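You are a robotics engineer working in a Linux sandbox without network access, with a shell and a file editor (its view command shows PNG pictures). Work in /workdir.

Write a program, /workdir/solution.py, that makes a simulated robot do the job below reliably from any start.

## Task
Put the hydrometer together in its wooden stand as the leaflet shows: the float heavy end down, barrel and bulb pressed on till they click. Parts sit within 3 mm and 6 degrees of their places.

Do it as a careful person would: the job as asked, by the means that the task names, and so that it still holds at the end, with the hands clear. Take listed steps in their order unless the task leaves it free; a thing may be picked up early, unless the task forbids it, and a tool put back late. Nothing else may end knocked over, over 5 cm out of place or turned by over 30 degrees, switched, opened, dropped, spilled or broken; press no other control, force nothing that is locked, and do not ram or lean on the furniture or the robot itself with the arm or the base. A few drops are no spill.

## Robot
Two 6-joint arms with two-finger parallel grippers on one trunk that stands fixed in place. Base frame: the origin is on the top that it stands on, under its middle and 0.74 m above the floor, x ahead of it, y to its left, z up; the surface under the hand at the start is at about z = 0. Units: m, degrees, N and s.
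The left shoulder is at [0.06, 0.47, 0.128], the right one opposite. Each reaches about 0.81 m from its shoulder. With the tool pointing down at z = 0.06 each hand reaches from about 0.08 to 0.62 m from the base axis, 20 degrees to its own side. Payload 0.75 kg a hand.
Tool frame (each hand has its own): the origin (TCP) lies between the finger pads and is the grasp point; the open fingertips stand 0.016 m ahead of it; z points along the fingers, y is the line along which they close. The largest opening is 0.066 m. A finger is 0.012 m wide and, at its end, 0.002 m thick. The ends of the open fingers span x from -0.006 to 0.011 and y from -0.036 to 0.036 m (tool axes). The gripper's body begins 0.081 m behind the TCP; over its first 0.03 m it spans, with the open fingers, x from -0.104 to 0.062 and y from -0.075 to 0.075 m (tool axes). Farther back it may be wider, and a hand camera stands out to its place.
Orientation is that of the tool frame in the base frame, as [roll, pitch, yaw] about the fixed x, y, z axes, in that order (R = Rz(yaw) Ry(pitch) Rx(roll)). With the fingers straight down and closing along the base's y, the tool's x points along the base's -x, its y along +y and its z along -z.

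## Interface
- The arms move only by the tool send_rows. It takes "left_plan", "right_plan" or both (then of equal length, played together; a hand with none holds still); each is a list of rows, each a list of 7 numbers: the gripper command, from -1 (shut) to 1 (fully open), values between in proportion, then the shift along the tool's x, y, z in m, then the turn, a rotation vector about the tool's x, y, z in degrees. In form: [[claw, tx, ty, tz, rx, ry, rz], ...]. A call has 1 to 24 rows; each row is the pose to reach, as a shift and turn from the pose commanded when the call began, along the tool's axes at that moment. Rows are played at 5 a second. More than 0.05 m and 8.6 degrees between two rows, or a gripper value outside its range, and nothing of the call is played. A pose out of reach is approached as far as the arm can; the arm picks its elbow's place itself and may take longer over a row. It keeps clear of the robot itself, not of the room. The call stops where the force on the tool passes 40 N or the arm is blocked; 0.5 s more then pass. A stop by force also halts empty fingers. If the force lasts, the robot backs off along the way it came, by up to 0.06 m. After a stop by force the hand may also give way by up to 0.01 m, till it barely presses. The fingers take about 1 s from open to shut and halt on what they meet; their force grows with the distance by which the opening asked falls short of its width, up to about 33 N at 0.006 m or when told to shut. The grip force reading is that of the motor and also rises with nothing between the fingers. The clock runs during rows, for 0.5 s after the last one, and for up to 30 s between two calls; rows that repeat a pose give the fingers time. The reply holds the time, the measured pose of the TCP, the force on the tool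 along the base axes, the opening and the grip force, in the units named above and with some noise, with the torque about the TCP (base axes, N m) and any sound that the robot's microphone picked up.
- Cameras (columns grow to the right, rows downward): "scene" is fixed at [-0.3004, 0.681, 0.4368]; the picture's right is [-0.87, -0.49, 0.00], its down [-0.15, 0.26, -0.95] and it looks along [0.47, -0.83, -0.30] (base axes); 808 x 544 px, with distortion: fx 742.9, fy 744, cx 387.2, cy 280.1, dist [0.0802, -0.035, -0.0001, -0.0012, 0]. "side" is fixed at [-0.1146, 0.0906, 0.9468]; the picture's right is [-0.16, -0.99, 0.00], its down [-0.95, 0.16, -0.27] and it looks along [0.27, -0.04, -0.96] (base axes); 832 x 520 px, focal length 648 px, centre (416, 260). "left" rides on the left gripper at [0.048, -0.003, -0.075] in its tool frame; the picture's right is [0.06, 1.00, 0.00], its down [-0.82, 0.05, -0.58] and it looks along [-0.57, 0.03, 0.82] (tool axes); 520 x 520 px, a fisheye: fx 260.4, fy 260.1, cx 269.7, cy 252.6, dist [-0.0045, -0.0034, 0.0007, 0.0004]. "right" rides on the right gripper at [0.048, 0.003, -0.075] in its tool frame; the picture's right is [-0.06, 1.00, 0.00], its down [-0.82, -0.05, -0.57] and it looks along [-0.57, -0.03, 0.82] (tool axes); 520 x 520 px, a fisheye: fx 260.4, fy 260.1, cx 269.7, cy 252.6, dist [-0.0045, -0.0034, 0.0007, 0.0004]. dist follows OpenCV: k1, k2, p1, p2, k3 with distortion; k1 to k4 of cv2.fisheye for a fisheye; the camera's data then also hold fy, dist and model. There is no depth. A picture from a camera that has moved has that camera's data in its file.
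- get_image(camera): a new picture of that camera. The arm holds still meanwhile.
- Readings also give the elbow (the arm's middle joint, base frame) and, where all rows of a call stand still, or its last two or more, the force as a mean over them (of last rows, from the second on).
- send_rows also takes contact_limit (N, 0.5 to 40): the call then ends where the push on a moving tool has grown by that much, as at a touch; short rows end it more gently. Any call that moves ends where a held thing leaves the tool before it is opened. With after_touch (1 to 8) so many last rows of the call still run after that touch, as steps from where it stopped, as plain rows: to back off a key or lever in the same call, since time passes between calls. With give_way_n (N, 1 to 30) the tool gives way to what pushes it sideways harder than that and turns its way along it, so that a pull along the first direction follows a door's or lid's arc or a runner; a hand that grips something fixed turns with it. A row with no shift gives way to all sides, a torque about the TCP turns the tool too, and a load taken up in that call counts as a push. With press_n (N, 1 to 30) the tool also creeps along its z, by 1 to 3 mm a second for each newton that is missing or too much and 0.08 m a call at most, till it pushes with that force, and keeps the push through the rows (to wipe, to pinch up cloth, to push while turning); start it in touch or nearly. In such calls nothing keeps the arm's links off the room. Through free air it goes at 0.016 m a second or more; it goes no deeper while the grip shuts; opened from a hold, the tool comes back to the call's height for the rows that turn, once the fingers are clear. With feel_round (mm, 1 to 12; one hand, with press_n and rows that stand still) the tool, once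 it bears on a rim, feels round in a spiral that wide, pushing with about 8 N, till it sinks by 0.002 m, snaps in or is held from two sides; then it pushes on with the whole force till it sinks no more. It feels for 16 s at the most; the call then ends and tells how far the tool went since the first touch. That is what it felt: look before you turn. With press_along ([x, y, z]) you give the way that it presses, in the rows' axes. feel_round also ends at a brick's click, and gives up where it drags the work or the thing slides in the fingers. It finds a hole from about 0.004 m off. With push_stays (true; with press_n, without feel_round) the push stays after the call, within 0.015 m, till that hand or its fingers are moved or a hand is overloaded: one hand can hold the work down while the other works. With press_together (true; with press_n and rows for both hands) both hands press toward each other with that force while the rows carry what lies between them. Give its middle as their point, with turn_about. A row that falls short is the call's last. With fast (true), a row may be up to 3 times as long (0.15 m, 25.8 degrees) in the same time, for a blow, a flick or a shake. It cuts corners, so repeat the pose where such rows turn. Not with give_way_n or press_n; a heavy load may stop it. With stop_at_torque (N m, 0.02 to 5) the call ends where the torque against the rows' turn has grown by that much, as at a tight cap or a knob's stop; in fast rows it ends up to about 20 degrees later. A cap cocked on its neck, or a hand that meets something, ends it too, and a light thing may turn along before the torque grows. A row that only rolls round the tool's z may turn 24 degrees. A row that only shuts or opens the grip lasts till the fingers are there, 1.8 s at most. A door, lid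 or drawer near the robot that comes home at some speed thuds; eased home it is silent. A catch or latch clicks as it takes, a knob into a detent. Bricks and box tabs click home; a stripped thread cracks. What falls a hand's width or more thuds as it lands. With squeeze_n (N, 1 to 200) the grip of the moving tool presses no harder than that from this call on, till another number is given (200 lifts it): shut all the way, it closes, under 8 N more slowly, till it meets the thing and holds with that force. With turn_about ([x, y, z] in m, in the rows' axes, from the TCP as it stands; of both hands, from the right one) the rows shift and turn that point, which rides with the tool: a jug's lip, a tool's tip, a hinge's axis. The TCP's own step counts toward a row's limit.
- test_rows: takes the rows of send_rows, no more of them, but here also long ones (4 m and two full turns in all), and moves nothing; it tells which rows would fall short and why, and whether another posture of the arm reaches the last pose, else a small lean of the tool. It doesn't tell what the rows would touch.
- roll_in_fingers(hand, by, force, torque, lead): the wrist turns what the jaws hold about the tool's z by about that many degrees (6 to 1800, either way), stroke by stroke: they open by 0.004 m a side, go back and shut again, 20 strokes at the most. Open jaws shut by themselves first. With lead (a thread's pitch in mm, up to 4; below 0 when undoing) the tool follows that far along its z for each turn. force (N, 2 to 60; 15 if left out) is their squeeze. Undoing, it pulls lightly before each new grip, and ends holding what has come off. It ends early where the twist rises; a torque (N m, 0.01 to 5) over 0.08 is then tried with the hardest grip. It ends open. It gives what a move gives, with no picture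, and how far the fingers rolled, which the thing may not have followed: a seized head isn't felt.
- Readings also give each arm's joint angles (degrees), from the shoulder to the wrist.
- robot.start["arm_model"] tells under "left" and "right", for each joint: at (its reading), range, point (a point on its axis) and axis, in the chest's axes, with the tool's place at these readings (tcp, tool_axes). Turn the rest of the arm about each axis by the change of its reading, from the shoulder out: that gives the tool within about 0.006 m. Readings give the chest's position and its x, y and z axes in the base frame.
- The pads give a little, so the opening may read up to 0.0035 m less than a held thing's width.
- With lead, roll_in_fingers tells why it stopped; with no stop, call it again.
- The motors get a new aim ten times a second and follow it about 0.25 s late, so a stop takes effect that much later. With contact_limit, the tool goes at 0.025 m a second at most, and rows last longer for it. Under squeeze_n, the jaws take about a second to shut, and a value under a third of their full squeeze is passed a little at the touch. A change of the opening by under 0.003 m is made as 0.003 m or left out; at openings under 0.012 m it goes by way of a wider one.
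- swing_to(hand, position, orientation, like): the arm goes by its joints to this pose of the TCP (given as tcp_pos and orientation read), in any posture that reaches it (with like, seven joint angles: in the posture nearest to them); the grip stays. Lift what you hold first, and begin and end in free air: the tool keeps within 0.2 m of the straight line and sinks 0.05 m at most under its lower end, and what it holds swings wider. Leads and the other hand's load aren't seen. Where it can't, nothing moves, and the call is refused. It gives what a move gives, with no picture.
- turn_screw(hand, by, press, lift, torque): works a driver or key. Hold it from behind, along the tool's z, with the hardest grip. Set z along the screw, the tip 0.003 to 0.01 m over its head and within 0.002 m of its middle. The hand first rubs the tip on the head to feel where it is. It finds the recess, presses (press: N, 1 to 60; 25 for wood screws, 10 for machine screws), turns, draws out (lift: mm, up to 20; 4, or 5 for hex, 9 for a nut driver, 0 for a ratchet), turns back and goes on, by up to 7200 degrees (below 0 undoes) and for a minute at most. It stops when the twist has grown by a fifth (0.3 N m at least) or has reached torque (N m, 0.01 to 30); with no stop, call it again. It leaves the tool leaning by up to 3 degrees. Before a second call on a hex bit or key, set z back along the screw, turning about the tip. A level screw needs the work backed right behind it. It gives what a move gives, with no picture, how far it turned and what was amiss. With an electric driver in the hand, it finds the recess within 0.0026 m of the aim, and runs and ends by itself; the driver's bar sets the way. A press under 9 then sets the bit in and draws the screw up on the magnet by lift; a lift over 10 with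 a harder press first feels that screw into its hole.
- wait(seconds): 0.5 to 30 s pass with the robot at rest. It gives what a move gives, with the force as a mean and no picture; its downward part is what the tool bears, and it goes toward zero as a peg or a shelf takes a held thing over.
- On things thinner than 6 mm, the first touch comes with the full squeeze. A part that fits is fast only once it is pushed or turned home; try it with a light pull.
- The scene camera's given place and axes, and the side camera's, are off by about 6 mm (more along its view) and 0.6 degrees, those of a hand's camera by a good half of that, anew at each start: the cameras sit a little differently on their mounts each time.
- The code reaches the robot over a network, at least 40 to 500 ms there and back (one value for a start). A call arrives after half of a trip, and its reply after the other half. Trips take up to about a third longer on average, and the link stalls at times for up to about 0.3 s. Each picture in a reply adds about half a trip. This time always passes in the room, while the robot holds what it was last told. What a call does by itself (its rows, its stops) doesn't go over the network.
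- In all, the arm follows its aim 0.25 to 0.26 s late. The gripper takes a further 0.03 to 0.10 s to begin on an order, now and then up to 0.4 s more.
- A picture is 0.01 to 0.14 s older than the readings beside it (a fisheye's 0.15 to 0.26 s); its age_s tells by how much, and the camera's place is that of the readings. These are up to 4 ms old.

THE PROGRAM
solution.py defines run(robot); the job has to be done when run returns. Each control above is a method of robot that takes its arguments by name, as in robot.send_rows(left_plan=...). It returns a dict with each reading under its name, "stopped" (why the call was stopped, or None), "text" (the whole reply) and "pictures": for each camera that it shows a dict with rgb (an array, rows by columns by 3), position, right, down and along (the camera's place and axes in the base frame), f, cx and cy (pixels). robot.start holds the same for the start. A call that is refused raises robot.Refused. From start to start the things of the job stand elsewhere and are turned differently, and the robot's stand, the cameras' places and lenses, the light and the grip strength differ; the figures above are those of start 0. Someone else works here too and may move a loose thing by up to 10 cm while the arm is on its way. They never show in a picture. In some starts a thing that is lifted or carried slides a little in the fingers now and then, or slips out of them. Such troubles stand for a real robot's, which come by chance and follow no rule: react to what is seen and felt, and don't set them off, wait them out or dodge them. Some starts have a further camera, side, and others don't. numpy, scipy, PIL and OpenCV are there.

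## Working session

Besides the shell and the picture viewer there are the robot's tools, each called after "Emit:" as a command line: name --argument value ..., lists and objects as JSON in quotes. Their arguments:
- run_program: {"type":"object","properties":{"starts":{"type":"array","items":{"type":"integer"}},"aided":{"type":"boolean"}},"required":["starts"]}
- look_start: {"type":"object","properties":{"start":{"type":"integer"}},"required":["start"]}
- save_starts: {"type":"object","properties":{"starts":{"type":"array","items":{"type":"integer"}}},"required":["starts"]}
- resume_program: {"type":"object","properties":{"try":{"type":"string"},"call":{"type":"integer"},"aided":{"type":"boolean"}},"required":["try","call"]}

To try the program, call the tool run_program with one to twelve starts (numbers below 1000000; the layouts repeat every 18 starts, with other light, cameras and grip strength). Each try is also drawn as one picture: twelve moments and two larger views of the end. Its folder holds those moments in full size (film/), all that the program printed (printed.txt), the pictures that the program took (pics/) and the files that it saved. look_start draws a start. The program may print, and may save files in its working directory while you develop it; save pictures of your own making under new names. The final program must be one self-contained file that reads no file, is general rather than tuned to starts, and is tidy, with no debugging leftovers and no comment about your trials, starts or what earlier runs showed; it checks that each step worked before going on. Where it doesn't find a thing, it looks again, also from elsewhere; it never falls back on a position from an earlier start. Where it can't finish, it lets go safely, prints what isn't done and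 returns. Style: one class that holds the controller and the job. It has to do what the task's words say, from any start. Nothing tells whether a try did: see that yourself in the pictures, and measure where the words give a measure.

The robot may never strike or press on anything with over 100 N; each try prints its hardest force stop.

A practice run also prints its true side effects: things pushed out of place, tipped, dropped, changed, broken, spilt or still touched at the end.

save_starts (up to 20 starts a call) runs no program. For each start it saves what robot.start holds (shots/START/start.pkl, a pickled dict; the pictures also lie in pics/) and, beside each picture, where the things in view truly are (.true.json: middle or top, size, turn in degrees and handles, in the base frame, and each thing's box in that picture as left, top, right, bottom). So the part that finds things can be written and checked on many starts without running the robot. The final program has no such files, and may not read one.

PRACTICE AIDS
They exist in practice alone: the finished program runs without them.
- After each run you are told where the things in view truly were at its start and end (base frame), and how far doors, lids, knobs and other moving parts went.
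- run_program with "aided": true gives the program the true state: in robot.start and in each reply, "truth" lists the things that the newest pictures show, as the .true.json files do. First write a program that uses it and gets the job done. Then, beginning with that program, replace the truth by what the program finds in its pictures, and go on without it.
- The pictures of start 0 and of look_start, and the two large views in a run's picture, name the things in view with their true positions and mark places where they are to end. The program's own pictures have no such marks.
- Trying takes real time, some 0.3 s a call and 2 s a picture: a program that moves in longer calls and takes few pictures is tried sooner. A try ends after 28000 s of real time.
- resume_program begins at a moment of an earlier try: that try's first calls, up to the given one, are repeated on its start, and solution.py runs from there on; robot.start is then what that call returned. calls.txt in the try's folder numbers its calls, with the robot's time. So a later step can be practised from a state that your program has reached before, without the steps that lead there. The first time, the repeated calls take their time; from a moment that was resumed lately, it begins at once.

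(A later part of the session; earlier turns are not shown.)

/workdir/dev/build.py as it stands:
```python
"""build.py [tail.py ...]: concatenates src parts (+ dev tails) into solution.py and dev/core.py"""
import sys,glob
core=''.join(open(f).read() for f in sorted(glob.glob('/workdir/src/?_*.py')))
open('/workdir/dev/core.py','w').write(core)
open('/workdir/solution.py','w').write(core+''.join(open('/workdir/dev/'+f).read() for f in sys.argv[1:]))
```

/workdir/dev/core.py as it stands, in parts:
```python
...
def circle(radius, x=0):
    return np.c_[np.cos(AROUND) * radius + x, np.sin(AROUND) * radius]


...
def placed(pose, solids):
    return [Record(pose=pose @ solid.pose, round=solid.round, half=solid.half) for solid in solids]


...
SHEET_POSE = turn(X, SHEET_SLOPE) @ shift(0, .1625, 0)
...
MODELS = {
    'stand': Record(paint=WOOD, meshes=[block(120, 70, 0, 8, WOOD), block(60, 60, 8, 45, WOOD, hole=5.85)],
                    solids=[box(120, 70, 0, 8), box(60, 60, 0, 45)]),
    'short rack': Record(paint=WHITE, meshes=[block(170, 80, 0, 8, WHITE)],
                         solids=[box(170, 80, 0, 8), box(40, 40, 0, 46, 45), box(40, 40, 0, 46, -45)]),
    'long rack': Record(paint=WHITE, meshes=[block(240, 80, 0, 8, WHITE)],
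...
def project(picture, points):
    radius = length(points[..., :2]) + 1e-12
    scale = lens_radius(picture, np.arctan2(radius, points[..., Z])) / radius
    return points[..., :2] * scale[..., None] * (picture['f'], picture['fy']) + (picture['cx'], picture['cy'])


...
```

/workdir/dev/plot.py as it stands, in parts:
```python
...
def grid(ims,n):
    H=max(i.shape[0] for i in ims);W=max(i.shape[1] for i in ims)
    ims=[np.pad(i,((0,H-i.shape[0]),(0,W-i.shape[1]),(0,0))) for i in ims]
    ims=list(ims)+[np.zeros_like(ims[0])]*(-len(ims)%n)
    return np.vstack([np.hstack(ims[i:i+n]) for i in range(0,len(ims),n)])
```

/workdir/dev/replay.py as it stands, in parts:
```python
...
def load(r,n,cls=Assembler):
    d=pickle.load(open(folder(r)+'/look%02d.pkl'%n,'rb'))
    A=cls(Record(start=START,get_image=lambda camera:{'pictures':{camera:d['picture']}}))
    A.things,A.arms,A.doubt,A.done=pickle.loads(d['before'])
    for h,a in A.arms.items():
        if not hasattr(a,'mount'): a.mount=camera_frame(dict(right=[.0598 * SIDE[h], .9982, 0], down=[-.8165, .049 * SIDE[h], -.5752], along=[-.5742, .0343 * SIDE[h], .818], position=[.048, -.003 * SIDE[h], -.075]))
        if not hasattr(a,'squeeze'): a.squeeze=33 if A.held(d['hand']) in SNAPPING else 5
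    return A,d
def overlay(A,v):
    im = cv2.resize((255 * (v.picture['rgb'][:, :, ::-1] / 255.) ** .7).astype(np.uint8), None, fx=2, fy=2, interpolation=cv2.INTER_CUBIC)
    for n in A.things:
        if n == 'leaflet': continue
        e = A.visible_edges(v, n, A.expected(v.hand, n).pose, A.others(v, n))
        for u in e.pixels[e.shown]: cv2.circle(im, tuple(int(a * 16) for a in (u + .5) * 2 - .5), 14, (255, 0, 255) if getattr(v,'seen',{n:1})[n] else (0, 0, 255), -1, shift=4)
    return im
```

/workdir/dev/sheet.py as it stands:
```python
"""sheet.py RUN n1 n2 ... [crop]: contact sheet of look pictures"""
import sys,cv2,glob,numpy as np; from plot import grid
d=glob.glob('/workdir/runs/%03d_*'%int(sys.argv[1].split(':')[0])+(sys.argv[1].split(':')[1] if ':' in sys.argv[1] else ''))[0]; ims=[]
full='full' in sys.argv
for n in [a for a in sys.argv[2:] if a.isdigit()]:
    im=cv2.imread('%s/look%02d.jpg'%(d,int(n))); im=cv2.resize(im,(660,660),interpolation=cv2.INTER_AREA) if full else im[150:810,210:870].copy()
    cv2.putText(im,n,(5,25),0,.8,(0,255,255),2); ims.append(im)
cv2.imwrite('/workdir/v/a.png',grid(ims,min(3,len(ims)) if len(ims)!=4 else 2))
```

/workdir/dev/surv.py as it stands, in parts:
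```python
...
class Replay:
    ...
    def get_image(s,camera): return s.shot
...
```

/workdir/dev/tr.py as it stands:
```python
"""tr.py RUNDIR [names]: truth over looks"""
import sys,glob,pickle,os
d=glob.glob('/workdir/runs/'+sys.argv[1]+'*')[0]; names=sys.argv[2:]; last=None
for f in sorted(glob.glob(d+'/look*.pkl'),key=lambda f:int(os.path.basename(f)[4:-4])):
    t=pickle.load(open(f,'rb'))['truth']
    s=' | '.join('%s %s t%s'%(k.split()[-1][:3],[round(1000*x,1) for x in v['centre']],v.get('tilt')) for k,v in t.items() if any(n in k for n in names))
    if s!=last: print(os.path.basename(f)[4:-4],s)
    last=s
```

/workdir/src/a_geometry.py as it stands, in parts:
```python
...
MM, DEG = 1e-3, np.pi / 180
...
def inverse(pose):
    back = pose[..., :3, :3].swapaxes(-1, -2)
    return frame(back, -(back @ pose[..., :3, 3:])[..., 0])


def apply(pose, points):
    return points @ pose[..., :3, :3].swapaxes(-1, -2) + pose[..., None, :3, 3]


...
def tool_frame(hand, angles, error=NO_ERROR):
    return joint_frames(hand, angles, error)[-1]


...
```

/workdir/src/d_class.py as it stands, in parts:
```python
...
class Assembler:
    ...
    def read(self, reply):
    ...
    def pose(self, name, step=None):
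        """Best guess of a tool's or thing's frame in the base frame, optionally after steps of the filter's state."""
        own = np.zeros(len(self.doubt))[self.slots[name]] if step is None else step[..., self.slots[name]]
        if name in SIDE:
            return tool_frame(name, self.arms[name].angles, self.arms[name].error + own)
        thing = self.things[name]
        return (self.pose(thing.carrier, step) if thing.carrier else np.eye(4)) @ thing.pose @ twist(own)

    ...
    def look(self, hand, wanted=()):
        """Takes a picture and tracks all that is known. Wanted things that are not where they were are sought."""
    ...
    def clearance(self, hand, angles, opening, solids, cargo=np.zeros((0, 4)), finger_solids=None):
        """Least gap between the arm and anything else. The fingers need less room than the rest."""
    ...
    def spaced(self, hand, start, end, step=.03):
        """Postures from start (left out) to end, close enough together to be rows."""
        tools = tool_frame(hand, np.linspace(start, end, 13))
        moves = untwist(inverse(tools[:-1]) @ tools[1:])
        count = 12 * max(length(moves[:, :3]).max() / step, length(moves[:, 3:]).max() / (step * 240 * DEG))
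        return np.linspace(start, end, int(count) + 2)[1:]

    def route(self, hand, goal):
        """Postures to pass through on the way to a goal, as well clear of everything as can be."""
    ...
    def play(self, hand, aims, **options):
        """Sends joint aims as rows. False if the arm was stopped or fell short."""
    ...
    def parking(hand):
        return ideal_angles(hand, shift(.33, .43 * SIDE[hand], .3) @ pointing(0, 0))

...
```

Emit:
run_program --starts '[165,166,167,168,169,170,171,172,173,174]' --aided true

```text
start 165: the program ran to its end; ended at 2316 s after 803 calls; force stops 0; side effects: hy nozzle on the floor; picture: runs/032_start165/film.png
truly, at the start (base frame, m): rubber nozzle middle [0.251, -0.324, 0.03], turned -127.0 degrees; yellow collar middle [0.219, 0.346, 0.013], turned -135.0 degrees; striped float middle [0.169, 0.139, 0.056], turned 70.0 degrees; clear barrel middle [0.189, -0.225, 0.076], turned 121.0 degrees; red rubber bulb middle [0.041, 0.13, 0.023], turned 11.0 degrees; long drying rack middle [0.198, 0.219, 0.02], turned 70.0 degrees; drying rack middle [0.166, -0.186, 0.025], turned 121.0 degrees
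truly, at the end (base frame, m): rubber nozzle middle [-0.228, -0.536, -0.724], turned 32.0 degrees; yellow collar middle [0.219, 0.346, 0.013], turned -135.0 degrees; striped float middle [0.169, 0.139, 0.056], turned 70.0 degrees; clear barrel middle [0.189, -0.225, 0.076], turned 121.0 degrees; red rubber bulb middle [0.041, 0.13, 0.023], turned 11.0 degrees; long drying rack middle [0.198, 0.219, 0.02], turned 70.0 degrees; drying rack middle [0.166, -0.186, 0.025], turned 121.0 degrees
victim nozzle 0.15
Trouble: dropped for a test
Trouble: the nozzle is nowhere to be seen
Trouble: the nozzle is nowhere to be seen
Trouble: the nozzle is nowhere to be seen
Trouble: the nozzle is nowhere to be seen
Trouble: the nozzle is nowhere to be seen
Trouble: the nozzle is nowhere to be seen
Trouble: the nozzle is nowhere to be seen
Trouble: the nozzle is nowhere to be seen
Trouble: the nozzle is nowhere to be seen
Not done: the nozzle is not in its place; the barrel is not in its place; the collar is not in its place; the float is not in its place; the bulb is not in its place; the hydrometer is not seen to stand upright

start 166: the program ran to its end; ended at 442 s after 283 calls; force stops 0; side effects: none; picture: runs/032_start166/film.png
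truly, at the start (base frame, m): rubber nozzle middle [0.152, 0.068, 0.038], turned -90.0 degrees; yellow collar middle [0.093, -0.289, 0.007], turned -43.0 degrees; striped float middle [0.232, -0.132, 0.056], turned -96.0 degrees; clear barrel middle [0.13, 0.236, 0.076], turned -107.0 degrees; red rubber bulb middle [0.045, -0.118, 0.023], turned 155.0 degrees; leaflet middle [0.485, 0.054, 0.133], turned -90.0 degrees; long drying rack middle [0.223, -0.217, 0.02], turned -96.0 degrees; drying rack middle [0.117, 0.193, 0.025], turned -107.0 degrees
truly, at the end (base frame, m): rubber nozzle middle [0.18, 0.021, 0.04], turned -102.0 degrees; yellow collar middle [0.18, 0.02, 0.064], turned -108.0 degrees; striped float middle [0.18, 0.02, 0.117], turned -91.0 degrees; clear barrel middle [0.18, 0.021, 0.125], turned -121.0 degrees; red rubber bulb middle [0.18, 0.02, 0.213], turned -27.0 degrees; long drying rack middle [0.223, -0.217, 0.02], turned -96.0 degrees; drying rack middle [0.117, 0.193, 0.025], turned -107.0 degrees
victim barrel 0.15
Trouble: dropped for a test
The hydrometer is assembled.

start 167: the program ran to its end; ended at 642 s after 352 calls; force stops 0; side effects: none; picture: runs/032_start167/film.png
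truly, at the start (base frame, m): rubber nozzle middle [0.098, 0.117, 0.03], turned 85.0 degrees; yellow collar middle [0.068, -0.188, 0.007], turned 35.0 degrees; striped float middle [0.187, -0.188, 0.056], turned -62.0 degrees; clear barrel middle [0.041, 0.287, 0.076], turned -60.0 degrees; red rubber bulb middle [0.318, -0.125, 0.023], turned 136.0 degrees; leaflet middle [0.489, -0.06, 0.133], turned -83.0 degrees; long drying rack middle [0.228, -0.263, 0.02], turned -62.0 degrees; drying rack middle [0.063, 0.248, 0.025], turned -60.0 degrees
truly, at the end (base frame, m): rubber nozzle middle [0.18, 0.021, 0.04], turned 134.0 degrees; yellow collar middle [0.18, 0.021, 0.064], turned -17.0 degrees; striped float middle [0.18, 0.027, 0.117], turned -57.0 degrees; clear barrel middle [0.178, 0.024, 0.125], turned 50.0 degrees; red rubber bulb middle [0.338, -0.095, 0.026], turned -119.0 degrees; long drying rack middle [0.227, -0.263, 0.02], turned -62.0 degrees; drying rack middle [0.063, 0.248, 0.025], turned -60.0 degrees
victim collar 0.15
Trouble: dropped for a test
Trouble: the bulb is not seen in the fingers
Trouble: the bulb is not seen in the fingers
Trouble: the bulb is not seen in the fingers
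Trouble: the bulb is not seen in the fingers
Trouble: the bulb is not seen in the fingers
Trouble: the bulb is not seen in the fingers
Trouble: the bulb is not seen in the fingers
Trouble: the bulb is not seen in the fingers
Trouble: the bulb is not seen in the fingers
Trouble: the bulb is not seen in the fingers
Not done: the bulb is not in its place; the hydrometer is not seen to stand upright

start 168: the program ran to its end; ended at 3158 s after 1168 calls; force stops 0; side effects: none; picture: runs/032_start168/film.png
truly, at the start (base frame, m): rubber nozzle middle [0.221, 0.086, 0.03], turned 79.0 degrees; yellow collar middle [0.035, -0.123, 0.007], turned 165.0 degrees; striped float middle [0.172, -0.224, 0.056], turned -75.0 degrees; clear barrel middle [0.085, 0.261, 0.076], turned -90.0 degrees; red rubber bulb middle [0.062, -0.234, 0.023], turned 111.0 degrees; leaflet middle [0.426, -0.051, 0.133], turned -100.0 degrees; long drying rack middle [0.194, -0.306, 0.02], turned -75.0 degrees; drying rack middle [0.085, 0.216, 0.025], turned -90.0 degrees
truly, at the end (base frame, m): rubber nozzle middle [0.129, -0.03, 0.04], turned 88.0 degrees; yellow collar middle [0.129, -0.03, 0.064], turned 123.0 degrees; striped float middle [0.151, -0.215, 0.047], turned -78.0 degrees; clear barrel middle [0.129, -0.03, 0.125], turned -33.0 degrees; red rubber bulb middle [0.057, -0.228, 0.023], turned 119.0 degrees; long drying rack middle [0.194, -0.306, 0.02], turned -75.0 degrees; leaflet middle [0.428, -0.057, 0.133], turned -100.0 degrees; drying rack middle [0.085, 0.216, 0.025], turned -90.0 degrees
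victim float 0.15
Trouble: dropped for a test
Trouble: the float cannot be gripped where it is
Trouble: the float is nowhere to be seen
Trouble: the float is nowhere to be seen
Trouble: the float is nowhere to be seen
Trouble: the float is nowhere to be seen
Trouble: the float is nowhere to be seen
Trouble: the float is nowhere to be seen
Trouble: the float is nowhere to be seen
Trouble: the float is nowhere to be seen
Not done: the float is not in its place; the bulb is not in its place; the hydrometer is not seen to stand upright

start 169: the program ran to its end; ended at 465 s after 312 calls; force stops 0; side effects: none; picture: runs/032_start169/film.png
truly, at the start (base frame, m): rubber nozzle middle [0.217, 0.096, 0.03], turned 165.0 degrees; yellow collar middle [0.173, -0.067, 0.011], turned -23.0 degrees; striped float middle [0.054, 0.103, 0.056], turned 100.0 degrees; clear barrel middle [0.07, -0.275, 0.076], turned 108.0 degrees; red rubber bulb middle [0.222, 0.307, 0.023], turned 58.0 degrees; drying rack middle [0.056, -0.232, 0.025], turned 108.0 degrees; long drying rack middle [0.038, 0.186, 0.02], turned 100.0 degrees
truly, at the end (base frame, m): rubber nozzle middle [0.12, -0.019, 0.04], turned 164.0 degrees; yellow collar middle [0.12, -0.019, 0.064], turned -40.0 degrees; striped float middle [0.12, -0.018, 0.117], turned 122.0 degrees; clear barrel middle [0.12, -0.019, 0.125], turned 108.0 degrees; red rubber bulb middle [0.12, -0.019, 0.213], turned 164.0 degrees; drying rack middle [0.056, -0.232, 0.025], turned 108.0 degrees
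victim bulb 0.15
Trouble: the right arm was held up
Trouble: dropped for a test
Trouble: the bulb is not seen in the fingers
The hydrometer is assembled.

start 170: the program ran to its end; ended at 481 s after 296 calls; force stops 0; side effects: none; picture: runs/032_start170/film.png
truly, at the start (base frame, m): rubber nozzle middle [0.203, -0.013, 0.03], turned -77.0 degrees; yellow collar middle [0.284, 0.174, 0.007], turned -35.0 degrees; striped float middle [0.14, 0.135, 0.056], turned 90.0 degrees; clear barrel middle [0.013, -0.252, 0.076], turned 70.0 degrees; red rubber bulb middle [0.028, 0.249, 0.023], turned -54.0 degrees; long drying rack middle [0.14, 0.22, 0.02], turned 90.0 degrees; drying rack middle [0.028, -0.21, 0.025], turned 70.0 degrees
truly, at the end (base frame, m): rubber nozzle middle [0.119, -0.02, 0.04], turned -82.0 degrees; yellow collar middle [0.119, -0.02, 0.064], turned 27.0 degrees; striped float middle [0.109, -0.022, 0.116], turned 87.0 degrees; clear barrel middle [0.109, -0.02, 0.126], turned -9.0 degrees; red rubber bulb middle [0.285, 0.002, 0.036], turned -99.0 degrees; long drying rack middle [0.14, 0.22, 0.02], turned 90.0 degrees
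victim nozzle 0.45
Trouble: dropped for a test
Trouble: the bulb is not seen in the fingers
Trouble: the bulb is not seen in the fingers
Trouble: the left arm cannot reach that far
Trouble: the left arm cannot reach that far
Trouble: the left arm cannot reach that far
Trouble: the left arm cannot reach that far
Trouble: the left arm cannot reach that far
Trouble: the left arm cannot reach that far
Trouble: the left arm cannot reach that far
Trouble: the left arm cannot reach that far
Not done: the bulb is not in its place; the hydrometer is not seen to stand upright

start 171: the program ran to its end; ended at 497 s after 274 calls; force stops 0; side effects: none; picture: runs/032_start171/film.png
truly, at the start (base frame, m): rubber nozzle middle [0.094, -0.006, 0.03], turned 114.0 degrees; yellow collar middle [0.258, -0.086, 0.007], turned 165.0 degrees; striped float middle [0.128, -0.109, 0.056], turned -98.0 degrees; clear barrel middle [0.146, 0.241, 0.076], turned -115.0 degrees; red rubber bulb middle [0.231, -0.3, 0.023], turned -174.0 degrees; leaflet middle [0.445, 0.011, 0.133], turned -100.0 degrees; drying rack middle [0.127, 0.2, 0.025], turned -115.0 degrees; long drying rack middle [0.116, -0.193, 0.02], turned -98.0 degrees
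truly, at the end (base frame, m): rubber nozzle middle [0.181, 0.02, 0.04], turned -176.0 degrees; yellow collar middle [0.18, 0.02, 0.064], turned 174.0 degrees; striped float middle [0.181, 0.019, 0.117], turned -110.0 degrees; clear barrel middle [0.181, 0.019, 0.125], turned -12.0 degrees; red rubber bulb middle [0.181, 0.019, 0.213], turned -79.0 degrees; drying rack middle [0.127, 0.2, 0.025], turned -115.0 degrees; long drying rack middle [0.116, -0.193, 0.02], turned -98.0 degrees
victim barrel 0.45
Trouble: dropped for a test
The hydrometer is assembled.

start 172: the program ran to its end; ended at 2697 s after 899 calls; force stops 0; side effects: hy nozzle on the floor; picture: runs/032_start172/film.png
truly, at the start (base frame, m): rubber nozzle middle [0.054, 0.311, 0.03], turned 105.0 degrees; yellow collar middle [0.242, -0.167, 0.007], turned -96.0 degrees; striped float middle [0.16, -0.135, 0.056], turned -90.0 degrees; clear barrel middle [0.089, 0.207, 0.076], turned -98.0 degrees; red rubber bulb middle [0.037, -0.125, 0.023], turned -17.0 degrees; leaflet middle [0.403, 0.046, 0.133], turned -96.0 degrees; long drying rack middle [0.16, -0.22, 0.02], turned -90.0 degrees; drying rack middle [0.083, 0.163, 0.025], turned -98.0 degrees
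truly, at the end (base frame, m): rubber nozzle middle [-0.135, 0.362, -0.71], turned 60.0 degrees; yellow collar middle [0.242, -0.167, 0.007], turned -96.0 degrees; striped float middle [0.16, -0.135, 0.056], turned -90.0 degrees; clear barrel middle [0.089, 0.207, 0.076], turned -98.0 degrees; red rubber bulb middle [0.037, -0.125, 0.023], turned -17.0 degrees; leaflet middle [0.399, 0.219, 0.133], turned -100.0 degrees; long drying rack middle [0.16, -0.22, 0.02], turned -90.0 degrees
victim collar 0.45
Trouble: the nozzle is nowhere to be seen
Trouble: the nozzle is nowhere to be seen
Trouble: the nozzle is nowhere to be seen
Trouble: the nozzle is nowhere to be seen
Trouble: the nozzle is nowhere to be seen
Trouble: the nozzle is nowhere to be seen
Trouble: the nozzle is nowhere to be seen
Trouble: the nozzle is nowhere to be seen
Trouble: the nozzle is nowhere to be seen
Trouble: the nozzle is nowhere to be seen
Not done: the nozzle is not in its place; the barrel is not in its place; the collar is not in its place; the float is not in its place; the bulb is not in its place; the hydrometer is not seen to stand upright

start 173: the program ran to its end; ended at 606 s after 332 calls; force stops 8, the hardest at 41 N; side effects: none; picture: runs/032_start173/film.png
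truly, at the start (base frame, m): rubber nozzle middle [0.098, 0.093, 0.03], turned 42.0 degrees; yellow collar middle [0.262, -0.138, 0.007], turned -44.0 degrees; striped float middle [0.16, -0.135, 0.056], turned -90.0 degrees; clear barrel middle [0.118, 0.313, 0.076], turned -72.0 degrees; red rubber bulb middle [0.032, -0.191, 0.023], turned -67.0 degrees; leaflet middle [0.458, -0.069, 0.133], turned -98.0 degrees; long drying rack middle [0.16, -0.22, 0.02], turned -90.0 degrees; drying rack middle [0.132, 0.27, 0.025], turned -72.0 degrees
truly, at the end (base frame, m): rubber nozzle middle [0.181, 0.019, 0.04], turned 102.0 degrees; yellow collar middle [0.18, 0.019, 0.064], turned -41.0 degrees; striped float middle [0.123, -0.039, 0.007], turned 70.0 degrees; clear barrel middle [0.18, 0.019, 0.125], turned -2.0 degrees; red rubber bulb middle [0.032, -0.191, 0.023], turned -67.0 degrees; drying rack middle [0.131, 0.27, 0.025], turned -72.0 degrees; long drying rack middle [0.16, -0.222, 0.02], turned -90.0 degrees; leaflet middle [0.458, -0.069, 0.133], turned -98.0 degrees
victim float 0.45
Trouble: dropped for a test
Trouble: the right arm was held up
Trouble: the right arm was held up
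Trouble: the right arm was held up
Trouble: the right arm was held up
Trouble: the right arm was held up
Trouble: the right arm was held up
Trouble: the right arm was held up
Trouble: the right arm was held up
Trouble: the right arm was held up
Not done: the float is not in its place; the bulb is not in its place; the hydrometer is not seen to stand upright

start 174: the program ran to its end; ended at 453 s after 278 calls; force stops 0; side effects: none; picture: runs/032_start174/film.png
truly, at the start (base frame, m): rubber nozzle middle [0.037, 0.312, 0.03], turned 84.0 degrees; yellow collar middle [0.189, -0.043, 0.015], turned 83.0 degrees; striped float middle [0.137, -0.16, 0.056], turned -121.0 degrees; clear barrel middle [0.278, 0.293, 0.076], turned -86.0 degrees; red rubber bulb middle [0.278, -0.17, 0.023], turned 3.0 degrees; leaflet middle [0.475, 0.082, 0.133], turned -100.0 degrees; drying rack middle [0.282, 0.248, 0.025], turned -86.0 degrees; long drying rack middle [0.094, -0.233, 0.02], turned -121.0 degrees
truly, at the end (base frame, m): rubber nozzle middle [0.181, 0.02, 0.04], turned -174.0 degrees; yellow collar middle [0.18, 0.019, 0.064], turned 47.0 degrees; striped float middle [0.18, 0.018, 0.117], turned -145.0 degrees; clear barrel middle [0.181, 0.019, 0.125], turned 76.0 degrees; red rubber bulb middle [0.181, 0.019, 0.213], turned -148.0 degrees; drying rack middle [0.282, 0.248, 0.025], turned -86.0 degrees; long drying rack middle [0.094, -0.234, 0.02], turned -121.0 degrees; leaflet middle [0.475, 0.082, 0.133], turned -100.0 degrees
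victim bulb 0.45
Trouble: dropped for a test
The hydrometer is assembled.
```

```bash
cd /workdir; sed -n 1,32p runs/032_start172/log.txt | cut -c1-150; python dev/tr.py 032_start172 nozzle leaflet | head -20
```

```text
> survey  c0 t0
  L1 c8 l sta+ lr+ sr+ noz+0.43/2 col- bul+0.97/11
  L2 c10 l sta+ lr+ sr+ col+0.86/3 bul+0.99/0
  L3 c12 l sta+ lr+ sr+ noz+0.95/1 col+0.95/0
  L4 c15 r sta+ lr+ sr+ noz+0.65/0 col+0.95/1 bul-0.48/0
  L5 c17 r sta+ lr+ sr+ noz-0.77/2 col+0.80/1 bul+0.88/1
  L6 c19 r sta+ lr+ sr+ col+0.94/0 bul+0.92/0
  > find barrel c19 t47
    L7 c23 l sta+ lr+ sr+ noz+0.97/0 bar+0.35/8 bul+0.97/1
  > find float c23 t58
    L8 c28 r sta+ lr+ sr+ noz+0.51/0 bar+0.81/1 col+0.91/1 flo+0.39/2 bul+0.96/0
> pick nozzle c28 t74
  grip nozzle () left c2.6 lean 65 az 170 open 52 at [ 53.8 315.3   1. ]
  L9 c34 l sr+ noz-0.16/9 bar-0.19/0
  > find nozzle c34 t92
  !! call 35 t 97.2 None [('heard', 'thud, thud')]
    L10 c38 l sta+ lr+ sr+ noz-0.39/6 bar+0.65/1 col+0.91/0
    L11 c40 l sta+ sr+ noz-0.44/4 bar+0.66/0
    L12 c42 l sta+ sr+ noz-0.46/2 bar+0.74/0
    L13 c44 l sr+ noz- bar+0.83/0 bul+0.93/0
    L14 c48 r sr+ noz-0.30/1 bar+0.84/0
    L15 c53 l sta+ lr+ sr+ noz-0.11/1 bar+0.88/0 col+0.97/0
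    L16 c55 l sta+ lr+ sr+ noz- col+0.85/0 flo+0.83/0 bul+0.93/0
    L17 c58 r sta+ sr+ noz-0.51/2 bar+0.84/0 flo+0.67/0 bul+0.86/0
    L18 c62 l sta+ sr+ noz-0.27/1 bar+0.89/0
    L19 c64 l sta+ lr+ sr+ noz- flo+0.81/0 bul+0.87/0
    L20 c68 r sta+ lr+ noz-0.35/4 bar+0.81/0 col+0.89/0 bul+0.94/0
    L21 c70 r sta+ lr+ sr+ noz-0.13/1 flo+0.82/0 bul+0.96/0
    L22 c72 r sta+ lr+ noz-0.50/3 col+0.84/0 flo+0.82/0 bul+0.95/0
    L23 c74 r sta+ lr+ sr+ noz- bar+0.87/0 col+0.96/0
    L24 c77 r lr+ noz- col+0.96/0
    L25 c80 r sta+ lr+ sr+ noz- bar+0.82/0 col+0.92/0 flo+0.92/0
01 noz [54.0, 311.0, 30.0] t0 | lea [403.0, 46.0, 133.0] t0
09 noz [-162.0, 369.0, -253.0] t138 | lea [403.0, 46.0, 133.0] t0
10 noz [-135.0, 362.0, -710.0] t180 | lea [403.0, 46.0, 133.0] t0
11 noz [-135.0, 362.0, -710.0] t180
13 noz [-135.0, 362.0, -710.0] t180 | lea [403.0, 46.0, 133.0] t0
20 noz [-135.0, 362.0, -710.0] t180 | lea [371.0, 210.0, 133.0] t0
21 noz [-135.0, 362.0, -710.0] t180 | lea [371.0, 211.0, 133.0] t0
31 noz [-135.0, 362.0, -710.0] t180 | lea [399.0, 186.0, 133.0] t0
33 noz [-135.0, 362.0, -710.0] t180 | lea [392.0, 212.0, 133.0] t0
34 noz [-135.0, 362.0, -710.0] t180 | lea [392.0, 213.0, 133.0] t0
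72 noz [-135.0, 362.0, -710.0] t180 | lea [392.0, 214.0, 133.0] t0
89 noz [-135.0, 362.0, -710.0] t180 | lea [399.0, 219.0, 133.0] t0
```

View /workdir/runs/032_start172/film.png

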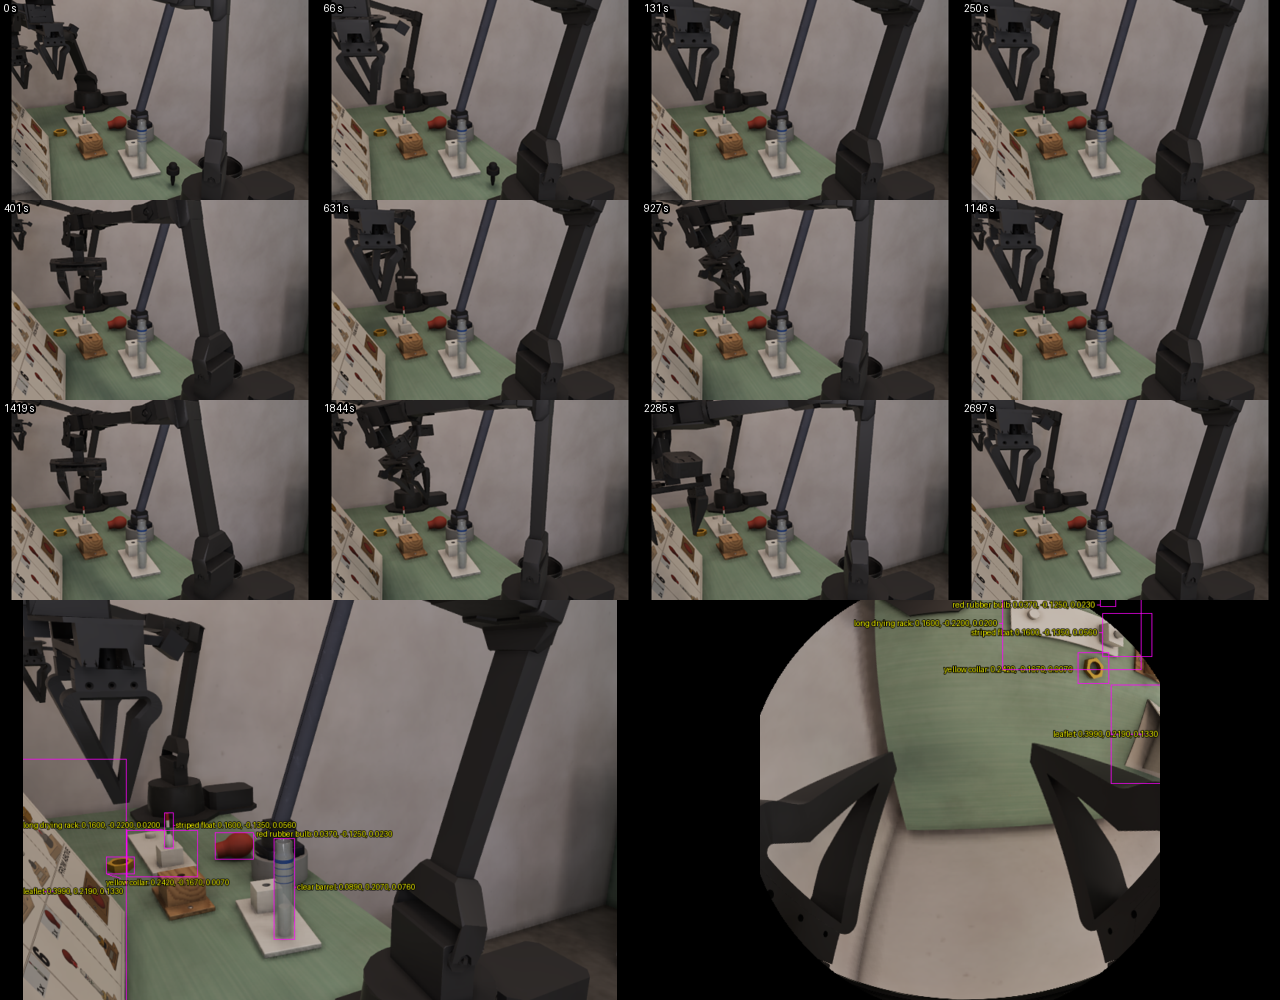

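```bash
cd /workdir; sed -n 27,36p runs/032_start172/calls.txt; cd dev; cat > r2.py <<'E'
from replay import *
for n in (9,19,20):
    A,d=load('32:172',n); print(n,list(A.things), A.pose('leaflet')[:3,3]/MM if 'leaflet' in A.things else None, A.pose(d['hand'])[:3,3]/MM)
import re
for r in (29,30,32):
  for f in sorted(glob.glob('/workdir/runs/%03d_*'%r)):
    key='%d:%s'%(r,f.split('start')[-1]); A,d=load(key,9)
    t=[pickle.load(open(f+'/look%02d.pkl'%i,'rb'))['truth'].get('leaflet') for i in range(1,7)]; t=[x for x in t if x]
    print(key, (apply(A.pose('leaflet')@SHEET_POSE,np.zeros((1,3)))[0]/MM, round(np.degrees(np.arctan2(*A.pose('leaflet')[[1,0],0])))) if 'leaflet' in A.things else None, (t[0]['centre'],t[0].get('turn',t[0].get('yaw'))) if t else '')
E
python r2.py; python sheet.py 32:172 1 8 9 full
```

```text
27 73.9 s send_rows
28 74.0 s get_image
29 82.0 s send_rows
30 83.3 s send_rows
31 84.6 s send_rows
32 90.1 s send_rows
33 92.5 s send_rows
34 92.7 s get_image
35 97.2 s send_rows
36 98.5 s send_rows
9 ['stand', 'long rack', 'short rack', 'nozzle', 'bulb', 'collar', 'leaflet', 'barrel', 'float'] [308.5  54.    0. ] [107.1 305.   70.8]
19 ['stand', 'long rack', 'short rack', 'bulb', 'collar', 'leaflet', 'barrel', 'float'] [308.5  54.    0. ] [206.9  30.1 192.8]
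20 ['stand', 'long rack', 'short rack', 'bulb', 'collar', 'leaflet', 'barrel', 'float'] [308.5  54.    0. ] [347.8 -32.5 194.5]
29:140 (array([445. ,  61.1, 131.5]), -97) ([0.442, 0.051, 0.133], -98.0)
29:141 (array([433.1, -80.2, 131.5]), -103) ([0.441, -0.073, 0.133], -101.0)
29:142 (array([496.7,   3.4, 131.5]), -81) ([0.483, 0.004, 0.133], -80.0)
29:143 (array([464.9,  96.7, 131.5]), -70) ([0.455, 0.089, 0.133], -70.0)
29:144 (array([469. , -24.1, 131.5]), -99) ([0.456, -0.037, 0.133], -103.0)
29:145 (array([475.7, -65.1, 131.5]), -88) ([0.468, -0.068, 0.133], -87.0)
29:146 None ([-0.178, 0.062, 0.133], 92.0)
29:147 None ([-0.19, -0.119, 0.133], 88.0)
29:148 (array([498.4,  36.7, 131.5]), -92) ([0.485, 0.054, 0.133], -90.0)
29:149 (array([484.2, -60.6, 131.5]), -83) ([0.489, -0.06, 0.133], -83.0)
29:150 (array([420.8, -47.8, 131.5]), -98) ([0.426, -0.051, 0.133], -100.0)
29:154 (array([395.1,  43.7, 131.5]), -97) ([0.403, 0.047, 0.133], -96.0)
30:151 None ([-0.181, 0.073, 0.133], 86.0)
30:152 None ([-0.173, 0.092, 0.133], 87.0)
30:153 (array([445.8,   2.2, 131.5]), -102) ([0.445, 0.011, 0.133], -100.0)
30:155 (array([463.1, -68.2, 131.5]), -98) ([0.458, -0.069, 0.133], -98.0)
30:156 (array([476.1,  97.9, 131.5]), -101) ([0.475, 0.082, 0.133], -100.0)
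30:157 (array([435.9, 136.2, 131.5]), -108) ([0.444, 0.143, 0.133], -107.0)
30:158 (array([441.8,  60. , 131.5]), -97) ([0.442, 0.051, 0.133], -98.0)
30:159 (array([433.1, -80.2, 131.5]), -103) ([0.441, -0.073, 0.133], -101.0)
30:160 (array([494.5,  -4. , 131.5]), -81) ([0.483, 0.004, 0.133], -80.0)
30:161 (array([465.2,  83.5, 131.5]), -70) ([0.455, 0.089, 0.133], -70.0)
30:162 (array([456.3, -28.7, 131.5]), -101) ([0.456, -0.037, 0.133], -103.0)
30:163 (array([463.2, -70. , 131.5]), -88) ([0.468, -0.068, 0.133], -87.0)
32:165 None ([-0.19, -0.119, 0.133], 88.0)
32:166 (array([500.5,  38.3, 131.5]), -90) ([0.485, 0.054, 0.133], -90.0)
32:167 (array([487.7, -59.6, 131.5]), -81) ([0.489, -0.06, 0.133], -83.0)
32:168 (array([423.8, -45.4, 131.5]), -97) ([0.426, -0.051, 0.133], -100.0)
32:169 None ([-0.181, 0.073, 0.133], 86.0)
32:170 None ([-0.173, 0.092, 0.133], 87.0)
32:171 (array([444.4,  -0.6, 131.5]), -101) ([0.445, 0.011, 0.133], -100.0)
32:172 (array([403.8,  46.8, 131.5]), -94) ([0.403, 0.046, 0.133], -96.0)
32:173 (array([463. , -48.1, 131.5]), -95) ([0.458, -0.069, 0.133], -98.0)
32:174 (array([477. ,  98.4, 131.5]), -98) ([0.475, 0.082, 0.133], -100.0)
```

View /workdir/v/a.png

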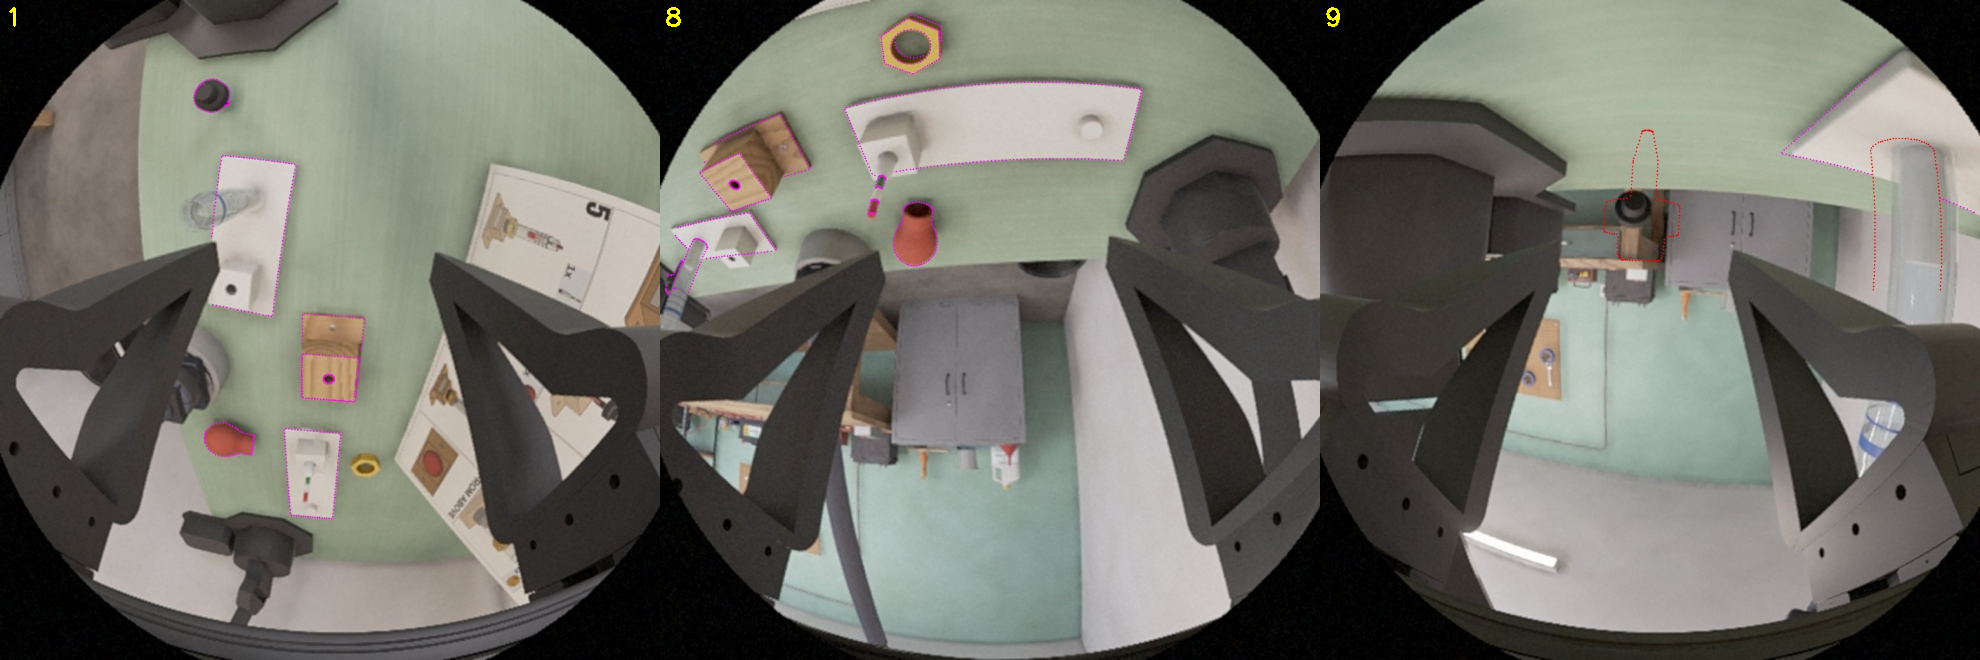

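```bash
cd /workdir; cat > dev/t10.py <<'E'


def run(robot):
    print(robot.start['left_tcp_pos'], robot.start['left_orientation'], robot.start['time'])
    for k in range(2):
        r = robot.get_image(camera='scene')
        print([(t['name'], t['centre'], t.get('tilt')) for t in r['truth'] if 'nozzle' in t['name']])
        robot.wait(seconds=.5)
E
python dev/build.py t10.py; ls runs/032_start172 | grep -v look | head; ls runs/032_start172/film
```

```text
calls.txt
film
film.png
log.txt
pics
printed.txt
solution.py
00_0s.png
01_66s.png
02_131s.png
03_250s.png
04_401s.png
05_631s.png
06_927s.png
07_1146s.png
08_1419s.png
09_1844s.png
10_2285s.png
11_2697s.png
```

Emit:
resume_program --try "032_start172" --call 32 --aided true

```text
start 172: the program ran to its end; ended at 93 s after 4 calls; force stops 0; side effects: none; picture: runs/033_start172/film.png
truly, at the start (base frame, m): rubber nozzle middle [0.054, 0.311, 0.03], turned 105.0 degrees; yellow collar middle [0.242, -0.167, 0.007], turned -96.0 degrees; striped float middle [0.16, -0.135, 0.056], turned -90.0 degrees; clear barrel middle [0.089, 0.207, 0.076], turned -98.0 degrees; red rubber bulb middle [0.037, -0.125, 0.023], turned -17.0 degrees; leaflet middle [0.403, 0.046, 0.133], turned -96.0 degrees; long drying rack middle [0.16, -0.22, 0.02], turned -90.0 degrees; drying rack middle [0.083, 0.163, 0.025], turned -98.0 degrees
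truly, at the end (base frame, m): rubber nozzle middle [0.054, 0.311, 0.03], turned 105.0 degrees; yellow collar middle [0.242, -0.167, 0.007], turned -96.0 degrees; striped float middle [0.16, -0.135, 0.056], turned -90.0 degrees; clear barrel middle [0.089, 0.207, 0.076], turned -98.0 degrees; red rubber bulb middle [0.037, -0.125, 0.023], turned -17.0 degrees; drying rack middle [0.083, 0.163, 0.025], turned -98.0 degrees; leaflet middle [0.403, 0.046, 0.133], turned -96.0 degrees; long drying rack middle [0.16, -0.22, 0.02], turned -90.0 degrees
[0.1799, 0.3074, 0.0941] [-144.7, 38.3, 41.0] 90.1
[('rubber nozzle', [0.054, 0.311, 0.03], 0)]
[('rubber nozzle', [0.054, 0.311, 0.03], 0)]
```

```bash
cd /workdir; cat > dev/t10.py <<'E'


def run(robot):
    import pickle
    np.set_printoptions(precision=1, suppress=True)
    s = robot.start
    A = Assembler(Record(start=pickle.load(open('/workdir/shots/0/start.pkl', 'rb')), send_rows=robot.send_rows))
    A.things, A.arms, A.doubt, A.done = pickle.loads(pickle.load(open('/workdir/runs/032_start172/look09.pkl', 'rb'))['before'])
    arm = A.arms['left']; goal = arm.aim.copy(); A.read(s); arm.aim = arm.angles + arm.sag
    for q in np.linspace(arm.aim, goal, 9)[1:]:
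        A.play('left', np.array([q]))
        r = robot.get_image(camera='scene')
        print(A.pose('left')[:3, 3] / MM, [(t['centre'], t.get('tilt')) for t in r['truth'] if 'nozzle' in t['name']])
E
python dev/build.py t10.py
```

```text
(no output)
```

Emit:
resume_program --try "032_start172" --call 32 --aided true

```text
start 172: the program ran to its end; ended at 100 s after 16 calls; force stops 0; side effects: hy nozzle on the floor; picture: runs/034_start172/film.png
truly, at the start (base frame, m): rubber nozzle middle [0.054, 0.311, 0.03], turned 105.0 degrees; yellow collar middle [0.242, -0.167, 0.007], turned -96.0 degrees; striped float middle [0.16, -0.135, 0.056], turned -90.0 degrees; clear barrel middle [0.089, 0.207, 0.076], turned -98.0 degrees; red rubber bulb middle [0.037, -0.125, 0.023], turned -17.0 degrees; leaflet middle [0.403, 0.046, 0.133], turned -96.0 degrees; long drying rack middle [0.16, -0.22, 0.02], turned -90.0 degrees; drying rack middle [0.083, 0.163, 0.025], turned -98.0 degrees
truly, at the end (base frame, m): rubber nozzle middle [-0.135, 0.362, -0.71], turned 60.0 degrees; yellow collar middle [0.242, -0.167, 0.007], turned -96.0 degrees; striped float middle [0.16, -0.135, 0.056], turned -90.0 degrees; clear barrel middle [0.089, 0.207, 0.076], turned -98.0 degrees; red rubber bulb middle [0.037, -0.125, 0.023], turned -17.0 degrees; drying rack middle [0.083, 0.163, 0.025], turned -98.0 degrees; leaflet middle [0.403, 0.046, 0.133], turned -96.0 degrees; long drying rack middle [0.16, -0.22, 0.02], turned -90.0 degrees
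[169.1 301.6  94. ] [([0.054, 0.311, 0.03], 0)]
[159.5 302.1  89.3] [([0.054, 0.311, 0.03], 0)]
[150.6 301.3  85.5] [([0.054, 0.311, 0.03], 0)]
[142.2 301.2  81.2] [([0.054, 0.311, 0.03], 0)]
[132.2 301.3  78.2] [([0.054, 0.311, 0.03], 0)]
[123.3 302.5  74.9] [([0.001, 0.328, 0.052], 50)]
[113.8 303.1  71.8] [([-0.033, 0.337, -0.696], 99)]
[104.7 305.1  68.9] [([-0.135, 0.362, -0.71], 180)]
```

```bash
cd /workdir; sed -n 62,69p runs/032_start172/calls.txt; cd dev; cat > r2.py <<'E'
from replay import *
A,d=load('32:172',19); B,d=load('32:172',20)
sol=placed(A.pose('leaflet'),MODELS['leaflet'].solids)
for h,goal in (('left',A.parking('left')),('right',B.arms['right'].angles)):
    for via in A.route(h,goal):
        p=A.spaced(h,A.arms[h].angles,via); print(h,via/DEG)
        print(np.c_[tool_frame(h,p,A.arms[h].error)[:,:3,3]/MM,A.clearance(h,p,.066,sol)/MM]); A.arms[h].angles=via
E
python r2.py;  python sheet.py 32:172 19 20 21 full
```

```text
62 170.8 s get_image
63 176.3 s send_rows
64 176.5 s get_image
65 181.9 s send_rows
66 185.3 s send_rows
67 187.2 s send_rows
68 187.3 s get_image
69 193.1 s send_rows
left [ -8.4 -14.9  92.1   0.  102.8  -8.4]
[[228.3  47.5 200.8 128. ]
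 [248.2  66.  208.7 119.2]
 [266.4  85.6 216.3 112.3]
 [283.  106.  223.7 104.7]
 [297.9 127.2 230.8  98.8]
 [311.1 149.  237.7  93.7]
 [322.5 171.3 244.4  90.2]
 [332.2 193.9 250.7  88.3]
 [340.1 216.7 256.9  88.1]
 [346.2 239.6 262.8  89.5]
 [350.6 262.4 268.4  92.4]
 [353.3 285.  273.7 100.7]
 [354.3 307.3 278.8 109.8]
 [353.8 329.1 283.7 112. ]
 [351.6 350.4 288.2 119.7]
 [348.  371.  292.5 133.2]
 [343.  390.8 296.6 151. ]
 [336.6 409.7 300.3 171.9]
 [329.  427.6 303.8 194.1]]
right [ 32.4   7.9  65.1   3.2 103.  -20.8]
[[ 334.2 -410.3  307.7  211.4]
 [ 346.7 -390.6  310.   197.6]
 [ 357.7 -369.5  311.5  176.5]
 [ 367.2 -347.1  312.3  157.5]
 [ 375.  -323.5  312.2  141.6]
 [ 381.1 -298.8  311.4  129.9]
 [ 385.1 -273.2  309.8  120.1]
 [ 387.2 -246.9  307.5   93. ]]
right [ 54.2  30.7  52.6   6.   89.4 -48.6]
[[ 389.8 -223.4  297.1   67.1]
 [ 390.7 -199.5  286.2   44.4]
 [ 389.8 -175.4  274.6   32.4]
 [ 387.2 -151.1  262.6   28.7]
 [ 382.9 -126.8  250.    25.8]
 [ 376.8 -102.7  236.8   24.1]
 [ 368.9  -78.8  223.2   23.7]
 [ 359.3  -55.4  209.1   22.9]
 [ 347.9  -32.5  194.5   23.6]]
```

View /workdir/v/a.png

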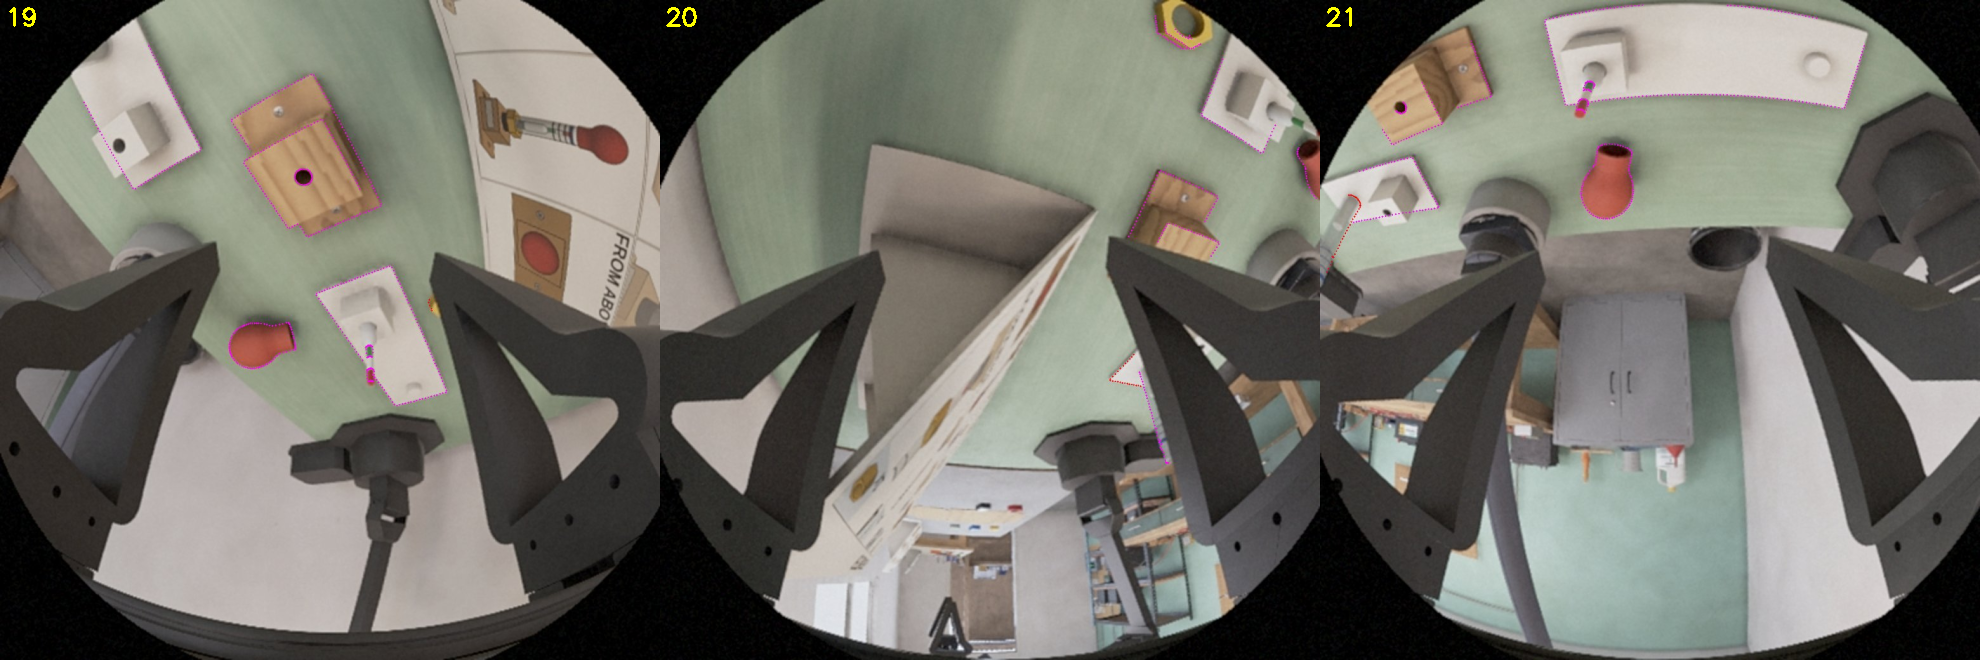

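```bash
cd /workdir/dev; cat > r2.py <<'E'
from replay import *
ims=[]
for key,n in (('32:172',19),('32:172',1),('32:172',3),('32:172',5)):
    A,d=load(key,n); B,_=load(key,9); v=A.look(d['hand']); im=overlay(A,v)
    if n==19: print(d['truth']['leaflet'])
    P=inverse(v.camera)@B.pose('leaflet')@SHEET_POSE
    c=np.array([(-210,-162.5,0),(210,-162.5,0),(210,162.5,0),(-210,162.5,0),(-210,-162.5,0)])*MM
    pts=np.linspace(c[:-1],c[1:],60).reshape(-1,3)
    for u in project(v.picture,apply(P,pts)): cv2.circle(im,tuple(int(a*2) for a in u),2,(255,0,0),-1)
    ims.append(cv2.resize(im,(780,780)))
from plot import grid
cv2.imwrite('/workdir/v/a.png',grid(ims,2))
E
python r2.py
```

```text
{'name': 'leaflet', 'centre': [0.403, 0.046, 0.133], 'size': [0.42, 0.193, 0.265], 'yaw': -96.0, 'tilt': 0, 'foot_top_z': [0.0, 0.265]}
```

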